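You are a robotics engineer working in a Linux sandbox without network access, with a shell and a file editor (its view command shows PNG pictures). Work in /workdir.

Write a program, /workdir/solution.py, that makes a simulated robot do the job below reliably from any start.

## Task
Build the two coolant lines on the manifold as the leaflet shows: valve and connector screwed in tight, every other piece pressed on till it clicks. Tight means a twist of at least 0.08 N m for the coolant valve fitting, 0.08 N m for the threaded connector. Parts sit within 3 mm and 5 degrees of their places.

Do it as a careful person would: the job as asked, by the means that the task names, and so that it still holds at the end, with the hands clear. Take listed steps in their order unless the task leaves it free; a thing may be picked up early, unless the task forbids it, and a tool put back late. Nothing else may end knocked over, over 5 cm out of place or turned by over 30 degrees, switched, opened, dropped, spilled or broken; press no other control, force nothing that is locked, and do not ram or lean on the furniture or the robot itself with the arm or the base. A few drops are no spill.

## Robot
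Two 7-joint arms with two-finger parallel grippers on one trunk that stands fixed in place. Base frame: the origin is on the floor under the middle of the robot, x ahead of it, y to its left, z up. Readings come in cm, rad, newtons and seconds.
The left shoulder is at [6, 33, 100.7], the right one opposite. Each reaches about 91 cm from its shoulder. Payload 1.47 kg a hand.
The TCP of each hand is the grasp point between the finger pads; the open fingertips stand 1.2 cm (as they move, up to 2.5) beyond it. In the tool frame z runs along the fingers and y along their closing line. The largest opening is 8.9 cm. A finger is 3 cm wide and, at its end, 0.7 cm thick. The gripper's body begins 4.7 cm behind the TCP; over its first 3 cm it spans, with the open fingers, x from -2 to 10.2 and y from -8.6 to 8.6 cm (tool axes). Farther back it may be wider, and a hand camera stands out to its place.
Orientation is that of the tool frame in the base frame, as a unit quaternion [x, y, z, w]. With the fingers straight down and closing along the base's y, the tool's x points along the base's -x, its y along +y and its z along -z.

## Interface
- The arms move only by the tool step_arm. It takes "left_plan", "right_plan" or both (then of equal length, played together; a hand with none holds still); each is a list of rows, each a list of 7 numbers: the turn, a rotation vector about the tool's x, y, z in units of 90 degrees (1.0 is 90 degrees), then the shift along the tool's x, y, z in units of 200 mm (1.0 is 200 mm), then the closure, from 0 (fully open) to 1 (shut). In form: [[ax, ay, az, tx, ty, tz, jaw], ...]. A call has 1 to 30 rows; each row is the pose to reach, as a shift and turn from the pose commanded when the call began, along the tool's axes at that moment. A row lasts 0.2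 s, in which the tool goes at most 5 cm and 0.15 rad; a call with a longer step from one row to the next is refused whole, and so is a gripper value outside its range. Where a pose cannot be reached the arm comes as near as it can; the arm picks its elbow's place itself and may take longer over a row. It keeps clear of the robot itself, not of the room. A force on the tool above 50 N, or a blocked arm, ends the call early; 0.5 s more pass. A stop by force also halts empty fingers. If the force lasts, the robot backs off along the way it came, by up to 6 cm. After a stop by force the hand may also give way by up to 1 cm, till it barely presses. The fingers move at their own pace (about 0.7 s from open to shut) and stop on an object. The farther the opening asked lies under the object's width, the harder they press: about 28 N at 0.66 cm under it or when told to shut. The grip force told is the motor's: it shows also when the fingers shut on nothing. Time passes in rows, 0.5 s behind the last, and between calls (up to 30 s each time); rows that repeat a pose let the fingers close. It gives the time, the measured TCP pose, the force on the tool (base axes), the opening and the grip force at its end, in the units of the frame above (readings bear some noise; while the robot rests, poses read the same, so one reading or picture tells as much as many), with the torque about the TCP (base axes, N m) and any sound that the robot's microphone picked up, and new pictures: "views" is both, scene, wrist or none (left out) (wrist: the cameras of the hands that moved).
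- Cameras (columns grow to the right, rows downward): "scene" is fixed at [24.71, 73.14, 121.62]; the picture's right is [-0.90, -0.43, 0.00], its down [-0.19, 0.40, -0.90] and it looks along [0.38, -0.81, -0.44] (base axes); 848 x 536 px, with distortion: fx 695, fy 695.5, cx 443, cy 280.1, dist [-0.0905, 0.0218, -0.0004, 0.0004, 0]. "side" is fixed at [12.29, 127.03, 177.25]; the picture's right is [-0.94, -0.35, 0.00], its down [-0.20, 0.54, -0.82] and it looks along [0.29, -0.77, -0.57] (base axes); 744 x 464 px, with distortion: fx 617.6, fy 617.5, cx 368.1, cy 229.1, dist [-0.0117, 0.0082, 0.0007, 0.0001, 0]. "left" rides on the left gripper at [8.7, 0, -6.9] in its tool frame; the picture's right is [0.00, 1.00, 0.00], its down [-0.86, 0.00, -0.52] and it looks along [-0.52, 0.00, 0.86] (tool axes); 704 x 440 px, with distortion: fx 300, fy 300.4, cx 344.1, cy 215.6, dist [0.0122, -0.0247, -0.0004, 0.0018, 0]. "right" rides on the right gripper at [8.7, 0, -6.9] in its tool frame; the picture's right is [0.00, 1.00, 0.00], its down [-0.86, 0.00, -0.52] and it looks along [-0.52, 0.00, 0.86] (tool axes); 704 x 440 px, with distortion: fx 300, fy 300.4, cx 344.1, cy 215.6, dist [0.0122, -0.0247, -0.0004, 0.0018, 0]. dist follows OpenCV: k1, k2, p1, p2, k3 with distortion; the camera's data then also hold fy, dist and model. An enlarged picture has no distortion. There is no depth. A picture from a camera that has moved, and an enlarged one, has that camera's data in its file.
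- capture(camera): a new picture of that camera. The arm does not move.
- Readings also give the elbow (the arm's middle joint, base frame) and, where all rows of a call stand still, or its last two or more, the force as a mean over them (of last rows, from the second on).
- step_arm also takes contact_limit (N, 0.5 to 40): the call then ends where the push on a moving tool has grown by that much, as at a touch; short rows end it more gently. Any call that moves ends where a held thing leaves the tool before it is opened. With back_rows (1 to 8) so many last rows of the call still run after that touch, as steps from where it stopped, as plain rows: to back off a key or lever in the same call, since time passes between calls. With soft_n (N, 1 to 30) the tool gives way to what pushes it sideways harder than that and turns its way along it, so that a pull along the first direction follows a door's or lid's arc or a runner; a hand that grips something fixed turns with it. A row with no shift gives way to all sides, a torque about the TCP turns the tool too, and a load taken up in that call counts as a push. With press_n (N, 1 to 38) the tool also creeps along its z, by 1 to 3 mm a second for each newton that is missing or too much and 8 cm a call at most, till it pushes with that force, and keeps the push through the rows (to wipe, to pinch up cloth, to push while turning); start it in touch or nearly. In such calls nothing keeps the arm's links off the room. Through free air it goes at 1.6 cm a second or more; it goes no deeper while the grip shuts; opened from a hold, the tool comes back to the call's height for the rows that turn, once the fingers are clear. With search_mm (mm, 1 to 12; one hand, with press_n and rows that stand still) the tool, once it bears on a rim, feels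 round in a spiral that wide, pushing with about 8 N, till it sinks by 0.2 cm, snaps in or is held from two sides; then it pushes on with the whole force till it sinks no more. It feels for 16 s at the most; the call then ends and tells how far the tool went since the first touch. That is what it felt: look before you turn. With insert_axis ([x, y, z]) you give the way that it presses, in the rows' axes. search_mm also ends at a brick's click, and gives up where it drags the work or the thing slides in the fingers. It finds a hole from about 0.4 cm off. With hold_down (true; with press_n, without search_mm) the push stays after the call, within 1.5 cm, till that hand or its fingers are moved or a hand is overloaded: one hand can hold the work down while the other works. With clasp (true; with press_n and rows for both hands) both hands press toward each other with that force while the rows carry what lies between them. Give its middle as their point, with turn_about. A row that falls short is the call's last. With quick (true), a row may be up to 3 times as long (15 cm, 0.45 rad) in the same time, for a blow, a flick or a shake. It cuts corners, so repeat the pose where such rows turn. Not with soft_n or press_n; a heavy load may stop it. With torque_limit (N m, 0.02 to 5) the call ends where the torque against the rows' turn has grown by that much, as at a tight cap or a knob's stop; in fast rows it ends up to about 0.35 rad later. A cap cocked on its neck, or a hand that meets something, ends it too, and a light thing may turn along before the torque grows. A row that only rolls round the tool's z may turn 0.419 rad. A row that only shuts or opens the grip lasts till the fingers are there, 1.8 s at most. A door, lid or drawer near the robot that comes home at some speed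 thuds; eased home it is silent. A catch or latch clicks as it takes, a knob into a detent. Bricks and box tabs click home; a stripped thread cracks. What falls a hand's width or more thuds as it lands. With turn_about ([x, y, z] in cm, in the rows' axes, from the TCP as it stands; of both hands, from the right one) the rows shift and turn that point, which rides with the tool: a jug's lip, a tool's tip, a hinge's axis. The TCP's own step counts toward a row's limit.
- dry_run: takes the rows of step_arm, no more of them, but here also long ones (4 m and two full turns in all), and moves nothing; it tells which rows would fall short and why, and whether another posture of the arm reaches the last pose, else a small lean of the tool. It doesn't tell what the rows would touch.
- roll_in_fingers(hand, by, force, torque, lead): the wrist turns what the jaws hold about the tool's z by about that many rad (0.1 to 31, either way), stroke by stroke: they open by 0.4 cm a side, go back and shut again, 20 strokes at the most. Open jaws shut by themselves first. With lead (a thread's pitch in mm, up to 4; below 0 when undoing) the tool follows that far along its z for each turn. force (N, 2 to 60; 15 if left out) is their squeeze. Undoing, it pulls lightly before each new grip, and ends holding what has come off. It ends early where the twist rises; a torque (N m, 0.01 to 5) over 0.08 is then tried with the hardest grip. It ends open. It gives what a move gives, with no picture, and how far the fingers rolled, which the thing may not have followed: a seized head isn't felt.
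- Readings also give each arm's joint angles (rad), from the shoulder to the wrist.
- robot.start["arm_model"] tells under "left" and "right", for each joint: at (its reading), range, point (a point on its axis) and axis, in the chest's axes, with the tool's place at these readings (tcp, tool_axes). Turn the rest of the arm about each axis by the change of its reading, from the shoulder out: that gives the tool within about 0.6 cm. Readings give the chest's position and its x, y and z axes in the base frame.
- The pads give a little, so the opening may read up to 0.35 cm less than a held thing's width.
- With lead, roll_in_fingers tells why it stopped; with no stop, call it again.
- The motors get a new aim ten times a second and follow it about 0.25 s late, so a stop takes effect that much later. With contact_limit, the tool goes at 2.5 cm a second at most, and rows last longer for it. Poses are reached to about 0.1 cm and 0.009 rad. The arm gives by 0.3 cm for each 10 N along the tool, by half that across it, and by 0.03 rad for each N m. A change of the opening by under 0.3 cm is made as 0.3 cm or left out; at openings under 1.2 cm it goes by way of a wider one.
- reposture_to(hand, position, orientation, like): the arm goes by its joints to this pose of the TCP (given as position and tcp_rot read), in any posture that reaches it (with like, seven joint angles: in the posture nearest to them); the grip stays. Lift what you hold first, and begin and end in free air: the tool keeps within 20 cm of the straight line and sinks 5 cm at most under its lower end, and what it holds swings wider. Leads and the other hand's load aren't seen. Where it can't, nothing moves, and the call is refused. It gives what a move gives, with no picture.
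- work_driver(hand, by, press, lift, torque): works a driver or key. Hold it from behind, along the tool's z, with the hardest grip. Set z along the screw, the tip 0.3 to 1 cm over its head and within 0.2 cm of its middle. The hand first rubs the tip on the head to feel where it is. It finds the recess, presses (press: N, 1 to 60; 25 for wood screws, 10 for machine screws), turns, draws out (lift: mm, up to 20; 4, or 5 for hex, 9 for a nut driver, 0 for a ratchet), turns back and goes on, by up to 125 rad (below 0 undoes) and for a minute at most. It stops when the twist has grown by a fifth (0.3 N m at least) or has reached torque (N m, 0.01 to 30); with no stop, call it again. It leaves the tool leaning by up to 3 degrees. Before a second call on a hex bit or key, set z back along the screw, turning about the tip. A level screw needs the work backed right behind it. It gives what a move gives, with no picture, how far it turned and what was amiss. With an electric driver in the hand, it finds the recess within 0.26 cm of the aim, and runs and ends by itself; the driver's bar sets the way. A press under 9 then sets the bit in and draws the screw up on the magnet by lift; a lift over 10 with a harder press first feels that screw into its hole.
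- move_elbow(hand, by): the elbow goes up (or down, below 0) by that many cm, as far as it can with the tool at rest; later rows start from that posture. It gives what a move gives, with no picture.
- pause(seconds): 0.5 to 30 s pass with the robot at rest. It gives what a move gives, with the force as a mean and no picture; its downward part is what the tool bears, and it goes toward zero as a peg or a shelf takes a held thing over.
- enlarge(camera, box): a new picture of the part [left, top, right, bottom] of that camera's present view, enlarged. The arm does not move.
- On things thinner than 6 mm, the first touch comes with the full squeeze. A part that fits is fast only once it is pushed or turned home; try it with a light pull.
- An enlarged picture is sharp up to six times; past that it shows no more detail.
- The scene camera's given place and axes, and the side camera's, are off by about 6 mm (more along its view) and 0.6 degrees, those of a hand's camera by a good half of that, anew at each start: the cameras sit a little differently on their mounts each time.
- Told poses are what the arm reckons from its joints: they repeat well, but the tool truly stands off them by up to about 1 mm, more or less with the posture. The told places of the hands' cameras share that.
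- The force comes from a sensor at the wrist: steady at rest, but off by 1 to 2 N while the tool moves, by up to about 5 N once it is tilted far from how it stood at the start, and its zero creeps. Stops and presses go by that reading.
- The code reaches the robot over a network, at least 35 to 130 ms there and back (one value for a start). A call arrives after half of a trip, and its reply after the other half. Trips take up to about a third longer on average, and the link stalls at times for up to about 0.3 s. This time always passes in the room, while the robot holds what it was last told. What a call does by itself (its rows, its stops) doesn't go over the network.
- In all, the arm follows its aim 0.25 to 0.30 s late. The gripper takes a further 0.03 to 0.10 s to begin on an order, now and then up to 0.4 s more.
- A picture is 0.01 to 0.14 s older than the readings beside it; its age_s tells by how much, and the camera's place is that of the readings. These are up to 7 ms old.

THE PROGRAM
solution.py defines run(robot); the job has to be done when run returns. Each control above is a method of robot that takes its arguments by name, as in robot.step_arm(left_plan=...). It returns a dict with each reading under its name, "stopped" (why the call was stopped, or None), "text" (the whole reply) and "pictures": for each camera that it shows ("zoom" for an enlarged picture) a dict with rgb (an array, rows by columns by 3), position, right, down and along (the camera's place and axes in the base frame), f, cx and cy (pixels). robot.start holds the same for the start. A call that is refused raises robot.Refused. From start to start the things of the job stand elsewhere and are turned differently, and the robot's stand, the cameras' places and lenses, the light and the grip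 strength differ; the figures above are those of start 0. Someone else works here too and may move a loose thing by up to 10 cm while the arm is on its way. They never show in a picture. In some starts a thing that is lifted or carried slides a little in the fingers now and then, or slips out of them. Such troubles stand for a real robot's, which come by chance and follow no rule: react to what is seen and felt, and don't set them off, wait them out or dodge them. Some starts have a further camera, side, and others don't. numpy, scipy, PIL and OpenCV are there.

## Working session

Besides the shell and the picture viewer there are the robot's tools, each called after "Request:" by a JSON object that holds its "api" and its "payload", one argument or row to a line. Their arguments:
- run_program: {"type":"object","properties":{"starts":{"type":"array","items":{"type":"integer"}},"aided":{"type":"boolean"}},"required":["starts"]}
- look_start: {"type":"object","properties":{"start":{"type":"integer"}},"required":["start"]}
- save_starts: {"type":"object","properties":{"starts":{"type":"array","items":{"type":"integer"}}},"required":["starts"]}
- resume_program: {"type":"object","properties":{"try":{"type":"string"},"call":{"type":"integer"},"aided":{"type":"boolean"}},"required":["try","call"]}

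Start 0 reads:
clock: 0.0
left_position: [46.91, 23.53, 103.0]
left_tcp_rot: [0.001, 1.0, 0.0, 0.001]
left_ft_force: [0.0, 0.0, 0.0]
left_ft_torque: [0.0, 0.0, 0.0]
left_gripper_width: 8.88
left_gripper_force: 0.1
left_joint angles: [1.302, -0.363, -0.93, 2.063, -0.298, 1.312, -2.658]
left_elbow: [8.1, 41.28, 129.2]
right_position: [45.07, -10.5, 96.95]
right_tcp_rot: [0.0, 1.0, 0.0, 0.0]
right_ft_force: [0.0, 0.0, 0.0]
right_ft_torque: [0.0, 0.0, 0.0]
right_gripper_width: 8.88
right_gripper_force: 0.1
right_joint angles: [0.447, -0.061, 0.073, 2.103, 0.005, 1.101, -2.623]
right_elbow: [8.91, -31.21, 130.3]
chest position: [0.0, 0.0, 100.71]
chest axes: [[1.0, 0.0, 0.0], [0.0, 1.0, 0.0], [0.0, 0.0, 1.0]]
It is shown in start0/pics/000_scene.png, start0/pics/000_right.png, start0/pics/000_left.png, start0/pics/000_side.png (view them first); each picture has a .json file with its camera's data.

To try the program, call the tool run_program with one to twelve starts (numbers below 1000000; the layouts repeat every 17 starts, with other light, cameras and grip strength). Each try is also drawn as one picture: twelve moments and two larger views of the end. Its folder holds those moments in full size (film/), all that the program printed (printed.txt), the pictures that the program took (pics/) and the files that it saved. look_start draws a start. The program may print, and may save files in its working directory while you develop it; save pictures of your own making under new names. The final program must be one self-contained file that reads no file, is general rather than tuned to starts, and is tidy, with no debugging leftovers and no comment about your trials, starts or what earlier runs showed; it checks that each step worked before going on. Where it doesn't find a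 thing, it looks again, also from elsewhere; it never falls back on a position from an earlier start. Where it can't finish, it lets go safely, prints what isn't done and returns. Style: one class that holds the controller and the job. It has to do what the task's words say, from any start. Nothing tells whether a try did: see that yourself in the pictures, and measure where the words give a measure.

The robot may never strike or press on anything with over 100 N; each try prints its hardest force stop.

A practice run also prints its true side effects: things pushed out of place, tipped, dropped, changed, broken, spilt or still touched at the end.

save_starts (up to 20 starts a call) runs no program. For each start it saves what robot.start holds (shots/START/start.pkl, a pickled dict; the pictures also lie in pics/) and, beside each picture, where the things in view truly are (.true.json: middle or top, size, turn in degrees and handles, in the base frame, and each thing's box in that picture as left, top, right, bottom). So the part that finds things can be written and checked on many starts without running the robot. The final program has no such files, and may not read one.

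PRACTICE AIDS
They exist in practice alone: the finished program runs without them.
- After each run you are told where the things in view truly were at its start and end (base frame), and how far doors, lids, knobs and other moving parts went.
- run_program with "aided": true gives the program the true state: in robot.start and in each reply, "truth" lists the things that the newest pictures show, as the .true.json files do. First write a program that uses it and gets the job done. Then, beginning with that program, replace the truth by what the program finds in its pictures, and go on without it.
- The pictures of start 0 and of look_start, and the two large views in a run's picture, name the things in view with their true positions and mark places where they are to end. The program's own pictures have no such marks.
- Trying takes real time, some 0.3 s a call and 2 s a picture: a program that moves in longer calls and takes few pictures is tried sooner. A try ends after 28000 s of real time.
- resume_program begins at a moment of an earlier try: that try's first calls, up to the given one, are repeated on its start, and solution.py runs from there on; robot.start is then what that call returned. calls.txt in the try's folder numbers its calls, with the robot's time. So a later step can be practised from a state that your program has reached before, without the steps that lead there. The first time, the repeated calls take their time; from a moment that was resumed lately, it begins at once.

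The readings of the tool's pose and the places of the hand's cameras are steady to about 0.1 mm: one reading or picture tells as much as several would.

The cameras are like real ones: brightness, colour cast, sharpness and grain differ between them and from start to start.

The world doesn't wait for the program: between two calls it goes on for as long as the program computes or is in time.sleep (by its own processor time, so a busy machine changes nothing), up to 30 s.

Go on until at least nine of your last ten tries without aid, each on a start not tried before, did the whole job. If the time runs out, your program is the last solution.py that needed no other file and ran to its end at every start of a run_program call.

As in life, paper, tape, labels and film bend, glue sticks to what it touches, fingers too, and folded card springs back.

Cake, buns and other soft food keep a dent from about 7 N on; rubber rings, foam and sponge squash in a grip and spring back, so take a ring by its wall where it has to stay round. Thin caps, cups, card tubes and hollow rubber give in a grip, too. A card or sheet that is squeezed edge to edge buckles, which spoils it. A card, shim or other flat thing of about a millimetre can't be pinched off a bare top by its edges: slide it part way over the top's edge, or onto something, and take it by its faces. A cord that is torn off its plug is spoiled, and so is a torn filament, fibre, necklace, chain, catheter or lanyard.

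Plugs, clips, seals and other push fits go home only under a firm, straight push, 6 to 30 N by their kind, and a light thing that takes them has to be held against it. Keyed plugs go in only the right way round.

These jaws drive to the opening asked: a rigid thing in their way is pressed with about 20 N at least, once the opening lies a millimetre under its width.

```bash
cd /workdir; ls -laR . | head -50; nproc; free -g; python3 -c "import cv2, numpy, scipy; print(cv2.__version__, numpy.__version__, scipy.__version__)"; python3 --version; pip list 2>/dev/null
```

```text
.:
total 16
drwxr-xr-x  4 agent agent 4096 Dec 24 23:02 .
drwxr-xr-x 22 root  root  4096 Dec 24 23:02 ..
drwxr-xr-x  2 agent agent 4096 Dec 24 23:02 pics
drwxr-xr-x  3 agent agent 4096 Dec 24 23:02 start0

./pics:
total 8
drwxr-xr-x 2 agent agent 4096 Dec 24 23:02 .
drwxr-xr-x 4 agent agent 4096 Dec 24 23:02 ..

./start0:
total 12
drwxr-xr-x 3 agent agent 4096 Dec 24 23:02 .
drwxr-xr-x 4 agent agent 4096 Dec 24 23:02 ..
drwxr-xr-x 2 agent agent 4096 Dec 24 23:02 pics

./start0/pics:
total 2008
drwxr-xr-x 2 agent agent   4096 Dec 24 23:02 .
drwxr-xr-x 3 agent agent   4096 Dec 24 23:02 ..
-rw-r--r-- 1 agent agent    273 Jan  1  1970 000_left.json
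-rw-r--r-- 1 agent agent 378382 Jan  1  1970 000_left.png
-rw-r--r-- 1 agent agent    272 Jan  1  1970 000_right.json
-rw-r--r-- 1 agent agent 473134 Jan  1  1970 000_right.png
-rw-r--r-- 1 agent agent    276 Jan  1  1970 000_scene.json
-rw-r--r-- 1 agent agent 709781 Jan  1  1970 000_scene.png
-rw-r--r-- 1 agent agent    274 Jan  1  1970 000_side.json
-rw-r--r-- 1 agent agent 460943 Jan  1  1970 000_side.png
2
               total        used        free      shared  buff/cache   available
Mem:               3           0           3           0           0           3
Swap:              0           0           0
4.12.0 2.3.5 1.16.1
Python 3.13.15
```

View /workdir/start0/pics/000_scene.png

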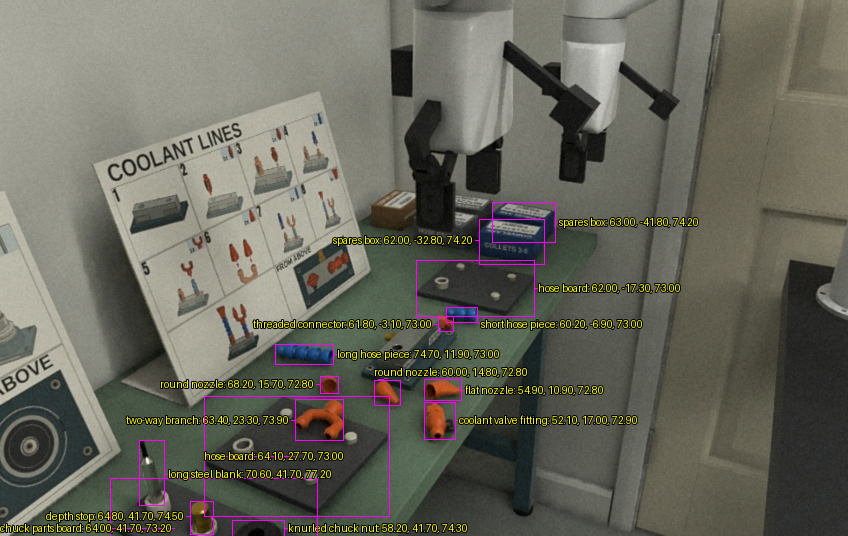

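View /workdir/start0/pics/000_right.png

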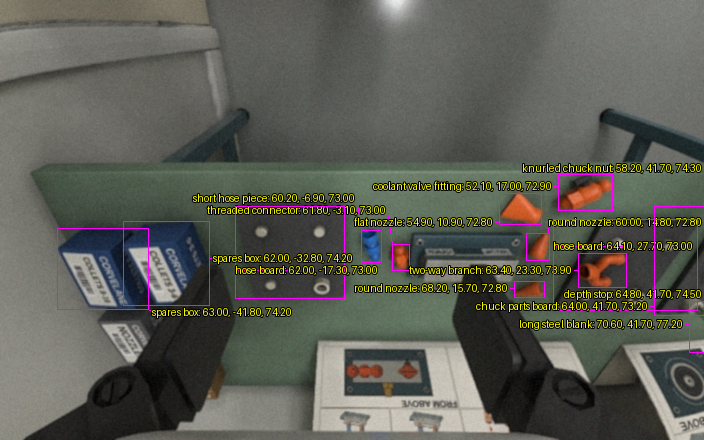

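View /workdir/start0/pics/000_left.png

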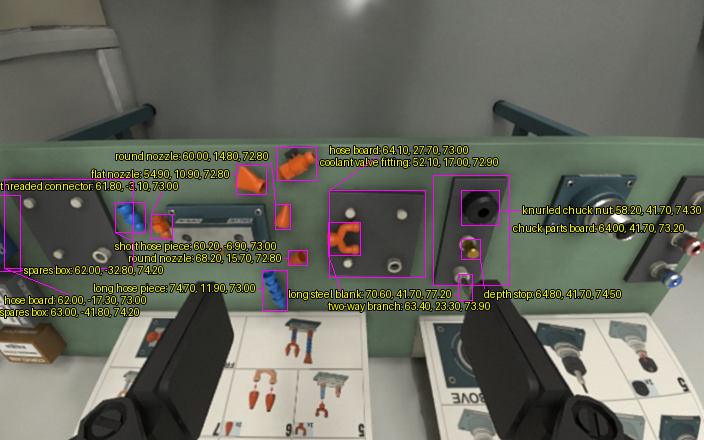

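View /workdir/start0/pics/000_side.png

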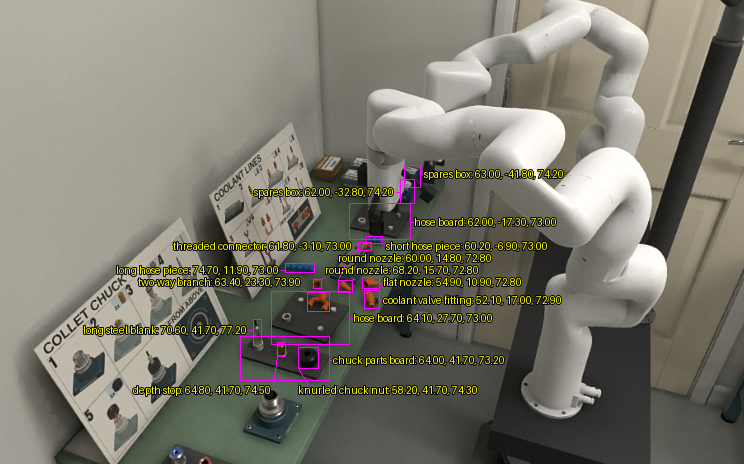

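Request:
{"api": "save_starts", "payload": {
  "starts": [0,1,2,3,4,5,6,7,8,9,10,11,12,13,14,15,16]
}}

```text
shots/0: start.pkl, pics/000_scene.true.json, pics/000_right.true.json, pics/000_left.true.json, pics/000_side.true.json
shots/1: start.pkl, pics/000_scene.true.json, pics/000_right.true.json, pics/000_left.true.json, pics/000_side.true.json
shots/2: start.pkl, pics/000_scene.true.json, pics/000_right.true.json, pics/000_left.true.json, pics/000_side.true.json
shots/3: start.pkl, pics/000_scene.true.json, pics/000_right.true.json, pics/000_left.true.json, pics/000_side.true.json
shots/4: start.pkl, pics/000_scene.true.json, pics/000_right.true.json, pics/000_left.true.json, pics/000_side.true.json
shots/5: start.pkl, pics/000_scene.true.json, pics/000_right.true.json, pics/000_left.true.json, pics/000_side.true.json
shots/6: start.pkl, pics/000_scene.true.json, pics/000_right.true.json, pics/000_left.true.json, pics/000_side.true.json
shots/7: start.pkl, pics/000_scene.true.json, pics/000_right.true.json, pics/000_left.true.json, pics/000_side.true.json
shots/8: start.pkl, pics/000_scene.true.json, pics/000_right.true.json, pics/000_left.true.json, pics/000_side.true.json
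shots/9: start.pkl, pics/000_scene.true.json, pics/000_right.true.json, pics/000_left.true.json, pics/000_side.true.json
shots/10: start.pkl, pics/000_scene.true.json, pics/000_right.true.json, pics/000_left.true.json, pics/000_side.true.json
shots/11: start.pkl, pics/000_scene.true.json, pics/000_right.true.json, pics/000_left.true.json, pics/000_side.true.json
shots/12: start.pkl, pics/000_scene.true.json, pics/000_right.true.json, pics/000_left.true.json, pics/000_side.true.json
shots/13: start.pkl, pics/000_scene.true.json, pics/000_right.true.json, pics/000_left.true.json, pics/000_side.true.json
shots/14: start.pkl, pics/000_scene.true.json, pics/000_right.true.json, pics/000_left.true.json, pics/000_side.true.json
shots/15: start.pkl, pics/000_scene.true.json, pics/000_right.true.json, pics/000_left.true.json, pics/000_side.true.json
shots/16: start.pkl, pics/000_scene.true.json, pics/000_right.true.json, pics/000_left.true.json, pics/000_side.true.json
```

```bash
cd /workdir; cat start0/pics/*.json
```

```text
{"position": [38.24, 23.64, 109.88], "right": [0.0016, 1.0, -0.0015], "down": [0.8551, -0.0006, 0.5185], "along": [0.5185, -0.002, -0.8551], "f": 300.0, "cx": 344.1, "cy": 215.6, "fy": 300.4, "dist": [0.0122, -0.0247, -0.0004, 0.0018, 0], "model": "radial", "age_s": 0.044}{"position": [36.42, -10.54, 103.89], "right": [0.0007, 1.0, -0.0013], "down": [0.856, 0.0001, 0.5169], "along": [0.5169, -0.0015, -0.856], "f": 300.0, "cx": 344.1, "cy": 215.6, "fy": 300.4, "dist": [0.0122, -0.0247, -0.0004, 0.0018, 0], "model": "radial", "age_s": 0.041}{"position": [24.71, 73.14, 121.62], "right": [-0.9033, -0.4291, 0.0], "down": [-0.1906, 0.4013, -0.8959], "along": [0.3844, -0.8092, -0.4442], "f": 695.0, "cx": 443.0, "cy": 280.1, "fy": 695.5, "dist": [-0.0905, 0.0218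, -0.0004, 0.0004, 0], "model": "radial", "age_s": 0.066}{"position": [12.29, 127.03, 177.25], "right": [-0.9364, -0.3509, 0.0], "down": [-0.2005, 0.5351, -0.8206], "along": [0.288, -0.7684, -0.5715], "f": 617.6, "cx": 368.1, "cy": 229.1, "fy": 617.5, "dist": [-0.0117, 0.0082, 0.0007, 0.0001, 0], "model": "radial", "age_s": 0.05}
```

```bash
cd /workdir; ls shots/0 shots/0/pics; cat shots/0/pics/000_left.true.json | python3 -m json.tool --compact | head -c 5000; echo; python3 -c "
import pickle
d=pickle.load(open('shots/0/start.pkl','rb'))
for k,v in d.items():
    if k=='pictures':
        for c,p in v.items(): print(c,{a:(b if a!='rgb' else b.shape) for a,b in p.items()})
    else: print(k,repr(v))
"
```

```text
shots/0:
pics
start.pkl

shots/0/pics:
000_left.json
000_left.png
000_left.true.json
000_right.json
000_right.png
000_right.true.json
000_scene.json
000_scene.png
000_scene.true.json
000_side.json
000_side.png
000_side.true.json
{"time_s":0.0,"things":[{"name":"coolant valve fitting","centre":[52.1,17.0,72.9],"size":[2.2,3.2,5.4],"yaw":-149.0,"tilt":90,"foot_top_z":[71.5,74.4],"box":[277,147,316,180]},{"name":"threaded connector","centre":[61.8,-3.1,73.0],"size":[2.2,1.9,3.6],"yaw":103.0,"tilt":90,"foot_top_z":[72.0,73.9],"box":[151,214,172,239]},{"name":"short hose piece","centre":[60.2,-6.9,73.0],"size":[2.0,2.0,4.3],"yaw":15.0,"tilt":91,"foot_top_z":[72.0,74.1],"box":[115,202,145,232]},{"name":"two-way branch","centre":[63.4,23.3,73.9],"size":[5.5,2.0,4.5],"yaw":179.0,"tilt":95,"foot_top_z":[72.7,75.1],"box":[328,222,360,255]},{"name":"round nozzle","centre":[68.2,15.7,72.8],"size":[2.0,2.0,3.2],"yaw":-95.0,"tilt":106,"foot_top_z":[71.1,74.4],"box":[288,250,307,265]},{"name":"round nozzle","centre":[60.0,14.8,72.8],"size":[2.0,2.0,3.2],"yaw":27.0,"tilt":106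,"foot_top_z":[71.1,74.4],"box":[275,204,290,229]},{"name":"long hose piece","centre":[74.7,11.9,73.0],"size":[2.0,2.0,7.7],"yaw":12.0,"tilt":90,"foot_top_z":[72.0,74.0],"box":[262,270,287,310]},{"name":"flat nozzle","centre":[54.9,10.9,72.8],"size":[3.4,2.0,3.6],"yaw":-21.0,"tilt":105,"foot_top_z":[71.3,74.2],"box":[236,165,266,194]},{"name":"hose board","centre":[62.0,-17.3,73.0],"size":[13.2,15.0,2.1],"yaw":-90.0,"tilt":0,"foot_top_z":[72.0,74.1],"box":[4,179,133,268]},{"name":"hose board","centre":[64.1,27.7,73.0],"size":[13.2,15.0,2.1],"yaw":-92.0,"tilt":0,"foot_top_z":[72.0,74.1],"box":[329,190,425,277]},{"name":"knurled chuck nut","centre":[58.2,41.7,74.3],"size":[4.2,4.2,2.6],"yaw":-90.0,"tilt":0,"foot_top_z":[73.0,75.6],"box":[461,190,499,225]},{"name":"spares box","centre":[62.0,-32.8,74.2],"size":[10.0,6.5,4.5],"yaw":4.0,"tilt":0,"foot_top_z":[72.0,76.5],"box":[-64,195,20,271]},{"name":"depth stop","centre":[64.8,41.7,74.5],"size":[1.7,1.7,3.0],"yaw":-90.0,"tilt":0,"foot_top_z":[73.0,76.0],"box":[461,239,480,259]},{"name":"chuck parts board","centre":[64.0,41.7,73.2],"size":[7.2,19.0,2.5],"yaw":-90.0,"tilt":0,"foot_top_z":[72.0,74.5],"box":[433,175,509,285]},{"name":"long steel blank","centre":[70.6,41.7,77.2],"size":[1.2,1.2,8.5],"yaw":-90.0,"tilt":0,"foot_top_z":[73.0,81.5],"box":[458,274,472,300]},{"name":"spares box","centre":[63.0,-41.8,74.2],"size":[10.0,6.5,4.5],"yaw":-3.0,"tilt":0,"foot_top_z":[72.0,76.5],"box":[-68,203,-35,274]}]}

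stopped None
text 'clock: 0.0\nleft_position: [46.91, 23.53, 103.0]\nleft_tcp_rot: [0.001, 1.0, 0.0, 0.001]\nleft_ft_force: [0.0, 0.0, 0.0]\nleft_ft_torque: [0.0, 0.0, 0.0]\nleft_gripper_width: 8.88\nleft_gripper_force: 0.1\nleft_joint angles: [1.302, -0.363, -0.93, 2.063, -0.298, 1.312, -2.658]\nleft_elbow: [8.1, 41.28, 129.2]\nright_position: [45.07, -10.5, 96.95]\nright_tcp_rot: [0.0, 1.0, 0.0, 0.0]\nright_ft_force: [0.0, 0.0, 0.0]\nright_ft_torque: [0.0, 0.0, 0.0]\nright_gripper_width: 8.88\nright_gripper_force: 0.1\nright_joint angles: [0.447, -0.061, 0.073, 2.103, 0.005, 1.101, -2.623]\nright_elbow: [8.91, -31.21, 130.3]\nchest position: [0.0, 0.0, 100.71]\nchest axes: [[1.0, 0.0, 0.0], [0.0, 1.0, 0.0], [0.0, 0.0, 1.0]]'
clock 0.0
left_position [46.91, 23.53, 103.0]
left_tcp_rot [0.001, 1.0, 0.0, 0.001]
left_ft_force [0.0, 0.0, 0.0]
left_ft_torque [0.0, 0.0, 0.0]
left_gripper_width 8.88
left_gripper_force 0.1
left_joint angles [1.302, -0.363, -0.93, 2.063, -0.298, 1.312, -2.658]
left_elbow [8.1, 41.28, 129.2]
right_position [45.07, -10.5, 96.95]
right_tcp_rot [0.0, 1.0, 0.0, 0.0]
right_ft_force [0.0, 0.0, 0.0]
right_ft_torque [0.0, 0.0, 0.0]
right_gripper_width 8.88
right_gripper_force 0.1
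right_joint angles [0.447, -0.061, 0.073, 2.103, 0.005, 1.101, -2.623]
right_elbow [8.91, -31.21, 130.3]
chest position [0.0, 0.0, 100.71]
chest axes [[1.0, 0.0, 0.0], [0.0, 1.0, 0.0], [0.0, 0.0, 1.0]]
scene {'position': array([ 24.71,  73.14, 121.62]), 'right': array([-0.9033, -0.4291,  0.    ]), 'down': array([-0.1906,  0.4013, -0.8959]), 'along': array([ 0.3844, -0.8092, -0.4442]), 'f': 695.0, 'cx': 443.0, 'cy': 280.1, 'fy': 695.5, 'dist': array([-0.0905,  0.0218, -0.0004,  0.0004,  0.    ]), 'model': 'radial', 'age_s': 0.066, 'rgb': (536, 848, 3)}
right {'position': array([ 36.42, -10.54, 103.89]), 'right': array([ 7.0e-04,  1.0e+00, -1.3e-03]), 'down': array([8.560e-01, 1.000e-04, 5.169e-01]), 'along': array([ 0.5169, -0.0015, -0.856 ]), 'f': 300.0, 'cx': 344.1, 'cy': 215.6, 'fy': 300.4, 'dist': array([ 0.0122, -0.0247, -0.0004,  0.0018,  0.    ]), 'model': 'radial', 'age_s': 0.041, 'rgb': (440, 704, 3)}
left {'position': array([ 38.24,  23.64, 109.88]), 'right': array([ 0.0016,  1.    , -0.0015]), 'down': array([ 8.551e-01, -6.000e-04,  5.185e-01]), 'along': array([ 0.5185, -0.002 , -0.8551]), 'f': 300.0, 'cx': 344.1, 'cy': 215.6, 'fy': 300.4, 'dist': array([ 0.0122, -0.0247, -0.0004,  0.0018,  0.    ]), 'model': 'radial', 'age_s': 0.044, 'rgb': (440, 704, 3)}
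side {'position': array([ 12.29, 127.03, 177.25]), 'right': array([-0.9364, -0.3509,  0.    ]), 'down': array([-0.2005,  0.5351, -0.8206]), 'along': array([ 0.288 , -0.7684, -0.5715]), 'f': 617.6, 'cx': 368.1, 'cy': 229.1, 'fy': 617.5, 'dist': array([-0.0117,  0.0082,  0.0007,  0.0001,  0.    ]), 'model': 'radial', 'age_s': 0.05, 'rgb': (464, 744, 3)}
arm_model {'left': {'at': [1.30271, -0.36285, -0.92991, 2.06246, -0.29915, 1.31214, -2.65901], 'range': [[-3.05433, 3.05433], [-2.02458, 2.05949], [-3.05433, 3.05433], [-0.05236, 3.15905], [-3.05433, 3.05433], [-1.65806, 3.10669], [-3.05433, 3.05433]], 'point': [[6.0, 33.0, 0.0], [6.0, 33.0, 0.0], [3.25, 43.03, 27.39], [8.08, 41.31, 28.51], [40.14, 27.06, 26.96], [40.14, 27.06, 26.96], [46.88, 23.52, 17.28]], 'axis': [[0.0, 0.0, -1.0], [0.9643, 0.2648, 0.0], [0.094, -0.3422, -0.9349], [0.3781, 0.881, -0.2845], [-0.8563, 0.4496, 0.2542], [0.465, 0.8853, 0.0006], [-0.0018, 0.0003, 1.0]], 'slides': [False, False, False, False, False, False, False], 'tcp': [46.91, 23.52, 2.3], 'tool_axes': [[-1.0, 0.001, -0.0018], [0.001, 1.0, -0.0003], [0.0018, -0.0003, -1.0]]}, 'right': {'at': [0.4475, -0.06161, 0.07295, 2.1026, 0.00506, 1.1006, -2.62323], 'range': [[-3.05433, 3.05433], [-2.02458, 2.05949], [-3.05433, 3.05433], [-0.05236, 3.15905], [-3.05433, 3.05433], [-1.65806, 3.10669], [-3.05433, 3.05433]], 'point': [[6.0, -33.0, 0.0], [6.0, -33.0, 0.0], [4.37, -33.78, 29.24], [8.92, -31.17, 29.57], [38.48, -14.28, 20.95], [38.48, -14.28, 20.95], [45.08, -10.52, 11.25]], 'axis': [[0.0, 0.0, 1.0], [-0.4327, 0.9015, 0.0], [-0.0555, -0.0266, 0.9981], [-0.4972, 0.8676, -0.0045], [0.7744, 0.4414, -0.4532], [-0.4952, 0.8688, 0.0], [-0.0001, -0.0001, -1.0]], 'slides': [False, False, False, False, False, False, False], 'tcp': [45.08, -10.52, -3.73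], 'tool_axes': [[-1.0, 0.0003, 0.0001], [0.0003, 1.0, -0.0001], [-0.0001, -0.0001, -1.0]]}}
```

```bash
cd /workdir; mkdir -p v; python3 -c "
import pickle,cv2,numpy as np
ims=[]
for s in range(17):
    d=pickle.load(open(f'shots/{s}/start.pkl','rb'))
    print(s,d['left_position'],d['right_position'],d['left_tcp_rot'],d['right_tcp_rot'],d['chest position'],[ (c,p['rgb'].shape,p['f'],p['position']) for c,p in d['pictures'].items()])
    im=d['pictures']['scene']['rgb'][:,:,::-1].copy()
    im=cv2.resize(im,(848,536))
    cv2.putText(im,str(s),(10,30),0,1,(0,0,255),2)
    ims.append(im)
ims.append(ims[0]*0)
for k in range(3):
    g=np.vstack([np.hstack(ims[k*6+2*r:k*6+2*r+2]) for r in range(3)])
    cv2.imwrite(f'v/scenes{k}.png',g)
"
```

```text
0 [46.91, 23.53, 103.0] [45.07, -10.5, 96.95] [0.001, 1.0, 0.0, 0.001] [0.0, 1.0, 0.0, 0.0] [0.0, 0.0, 100.71] [('scene', (536, 848, 3), 695.0, array([ 24.71,  73.14, 121.62])), ('right', (440, 704, 3), 300.0, array([ 36.42, -10.54, 103.89])), ('left', (440, 704, 3), 300.0, array([ 38.24,  23.64, 109.88])), ('side', (464, 744, 3), 617.6, array([ 12.29, 127.03, 177.25]))]
1 [39.27, 24.46, 107.32] [44.52, -12.68, 98.92] [0.0, 1.0, 0.0, 0.0] [0.0, 1.0, 0.0, 0.0] [0.01, 0.0, 100.69] [('scene', (536, 848, 3), 695.0, array([ 42.86,  77.22, 113.71])), ('right', (440, 704, 3), 300.0, array([ 35.83, -12.67, 105.81])), ('left', (440, 704, 3), 300.0, array([ 30.67,  24.37, 114.24])), ('side', (464, 744, 3), 617.6, array([ -4.96, 116.28, 174.6 ]))]
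2 [48.1, 24.5, 97.48] [36.83, -13.4, 107.71] [0.0, 1.0, -0.001, 0.001] [0.0, 1.0, 0.0, 0.0] [-0.01, 0.0, 100.68] [('scene', (536, 848, 3), 695.0, array([  8.21,  65.22, 105.86])), ('right', (440, 704, 3), 300.0, array([ 28.16, -13.41, 114.62])), ('left', (440, 704, 3), 300.0, array([ 39.41,  24.62, 104.36])), ('side', (464, 744, 3), 490.0, array([ 68.95,  46.75, 155.18]))]
3 [44.73, 11.91, 98.48] [40.43, -22.49, 107.01] [0.0, 1.0, 0.0, 0.0] [0.0, 1.0, -0.001, 0.001] [0.01, 0.0, 100.69] [('scene', (536, 848, 3), 695.0, array([ 19.53,  95.49, 119.48])), ('right', (440, 704, 3), 300.0, array([ 31.76, -22.47, 113.91])), ('left', (440, 704, 3), 300.0, array([ 36.04,  12.04, 105.36])), ('side', (464, 744, 3), 518.2, array([ 56.03,  44.7 , 149.81]))]
4 [45.4, -8.99, 101.79] [35.23, -53.71, 103.19] [-0.001, 1.0, 0.0, 0.0] [0.0, 1.0, 0.0, 0.0] [0.0, -0.0, 100.71] [('scene', (536, 848, 3), 695.0, array([ 72.35,  64.54, 127.15])), ('right', (440, 704, 3), 300.0, array([ 26.54, -53.72, 110.1 ])), ('left', (440, 704, 3), 300.0, array([ 36.8 ,  -9.07, 108.7 ])), ('side', (464, 744, 3), 617.6, array([ 98.36,  16.71, 169.95]))]
5 [44.07, 14.14, 102.75] [43.22, -16.47, 99.36] [-0.001, 1.0, 0.0, 0.0] [0.0, 1.0, 0.0, 0.0] [-0.01, 0.02, 100.68] [('scene', (536, 848, 3), 695.0, array([  5.83,  94.44, 115.42])), ('right', (440, 704, 3), 300.0, array([ 34.55, -16.5 , 106.28])), ('left', (440, 704, 3), 300.0, array([ 35.49,  14.1 , 109.66])), ('side', (464, 744, 3), 617.6, array([ 18.01, 118.07, 177.19]))]
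6 [45.69, -7.46, 102.2] [35.04, -52.58, 107.34] [0.0, 1.0, 0.0, 0.0] [-0.001, 1.0, 0.0, 0.0] [0.0, -0.01, 100.7] [('scene', (536, 848, 3), 695.0, array([ 43.82,  44.18, 105.09])), ('right', (440, 704, 3), 300.0, array([ 26.33, -52.58, 114.28])), ('left', (440, 704, 3), 300.0, array([ 37.11,  -7.45, 109.12])), ('side', (464, 744, 3), 576.3, array([ 66.09,  12.13, 151.23]))]
7 [45.79, -6.68, 103.59] [40.85, -44.07, 105.53] [0.0, 1.0, 0.0, 0.0] [0.0, 1.0, 0.0, 0.0] [-0.0, -0.02, 100.69] [('scene', (536, 848, 3), 695.0, array([ 72.66,  46.93, 102.87])), ('right', (440, 704, 3), 300.0, array([ 32.17, -44.11, 112.45])), ('left', (440, 704, 3), 300.0, array([ 37.04,  -6.66, 110.49])), ('side', (464, 744, 3), 617.6, array([ 77.06,  44.98, 174.5 ]))]
8 [48.07, 28.38, 99.44] [54.76, -21.05, 97.01] [0.0, 1.0, 0.001, 0.0] [0.002, 1.0, 0.002, -0.001] [0.01, 0.0, 100.71] [('scene', (536, 848, 3), 695.0, array([ -2.99, 100.28, 122.63])), ('right', (440, 704, 3), 300.0, array([ 46.09, -21.06, 103.95])), ('left', (440, 704, 3), 300.0, array([ 39.46,  28.31, 106.34])), ('side', (464, 744, 3), 617.6, array([ 57.83,  66.58, 143.45]))]
9 [46.15, -3.8, 99.06] [37.22, -52.21, 106.89] [-0.001, 1.0, 0.0, 0.0] [0.001, 1.0, 0.002, 0.001] [-0.0, -0.01, 100.7] [('scene', (536, 848, 3), 695.0, array([ 79.36,  36.42, 113.43])), ('right', (440, 704, 3), 300.0, array([ 28.55, -52.23, 113.79])), ('left', (440, 704, 3), 300.0, array([ 37.51,  -3.75, 105.99])), ('side', (464, 744, 3), 617.6, array([ 68.91, 145.14, 191.22]))]
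10 [44.75, 11.78, 105.34] [41.47, -20.61, 102.05] [0.0, 1.0, 0.0, 0.0] [0.0, 1.0, -0.001, 0.0] [-0.01, -0.02, 100.7] [('scene', (536, 848, 3), 695.0, array([ 28.04,  71.7 , 115.72])), ('right', (440, 704, 3), 300.0, array([ 32.79, -20.63, 108.99])), ('left', (440, 704, 3), 300.0, array([ 36.18,  11.79, 112.26])), ('side', (464, 744, 3), 617.6, array([-53.4 , 139.68, 194.72]))]
11 [42.7, 17.82, 104.1] [43.11, -17.03, 105.34] [0.001, 1.0, 0.0, 0.0] [0.002, 1.0, 0.0, 0.001] [-0.0, 0.0, 100.72] [('scene', (536, 848, 3), 695.0, array([ -1.47,  54.57, 109.99])), ('right', (440, 704, 3), 300.0, array([ 34.43, -16.97, 112.24])), ('left', (440, 704, 3), 300.0, array([ 33.95,  17.83, 111.03])), ('side', (464, 744, 3), 537.3, array([ 66.76,  63.54, 140.45]))]
12 [49.18, 16.78, 97.22] [43.17, -25.5, 101.99] [0.0, 1.0, 0.0, 0.0] [0.0, 1.0, 0.0, 0.0] [0.01, 0.01, 100.7] [('scene', (536, 848, 3), 695.0, array([-18.5 ,  78.57, 125.39])), ('right', (440, 704, 3), 300.0, array([ 34.5 , -25.51, 108.91])), ('left', (440, 704, 3), 300.0, array([ 40.63,  16.81, 104.16])), ('side', (464, 744, 3), 561.6, array([ 78.14,  37.54, 157.46]))]
13 [47.93, 16.73, 98.2] [42.01, -19.46, 101.51] [0.0, 1.0, -0.001, 0.0] [0.0, 1.0, 0.001, 0.0] [0.01, 0.01, 100.7] [('scene', (536, 848, 3), 695.0, array([  9.23,  92.44, 133.58])), ('right', (440, 704, 3), 300.0, array([ 33.32, -19.47, 108.42])), ('left', (440, 704, 3), 300.0, array([ 39.24,  16.63, 105.11])), ('side', (464, 744, 3), 617.6, array([ 81.16,  76.31, 169.74]))]
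14 [46.72, 34.86, 101.96] [45.03, -10.75, 103.27] [-0.003, 1.0, 0.0, 0.0] [0.0, 1.0, 0.0, 0.0] [0.0, 0.02, 100.7] [('scene', (536, 848, 3), 695.0, array([  6.76,  70.2 , 106.13])), ('right', (440, 704, 3), 300.0, array([ 36.34, -10.76, 110.2 ])), ('left', (440, 704, 3), 300.0, array([ 38.02,  34.78, 108.87])), ('side', (464, 744, 3), 468.2, array([ 72.23,  53.24, 159.32]))]
15 [42.25, 29.03, 103.73] [44.8, -11.67, 104.19] [0.0, 1.0, 0.0, -0.001] [-0.001, 1.0, -0.002, 0.0] [-0.0, -0.0, 100.7] [('scene', (536, 848, 3), 695.0, array([ 20.73,  69.  , 106.9 ])), ('right', (440, 704, 3), 300.0, array([ 36.13, -11.64, 111.11])), ('left', (440, 704, 3), 300.0, array([ 33.53,  28.98, 110.65])), ('side', (464, 744, 3), 617.6, array([ 63.75,  47.94, 155.23]))]
16 [37.17, 12.27, 107.53] [49.5, -18.55, 97.33] [0.0, 1.0, 0.0, 0.0] [0.0, 1.0, -0.001, 0.0] [-0.01, -0.01, 100.69] [('scene', (536, 848, 3), 695.0, array([  6.15,  92.92, 123.65])), ('right', (440, 704, 3), 300.0, array([ 40.83, -18.56, 104.24])), ('left', (440, 704, 3), 300.0, array([ 28.6 ,  12.25, 114.43])), ('side', (464, 744, 3), 604.7, array([ 74.94,  49.66, 145.44]))]
```

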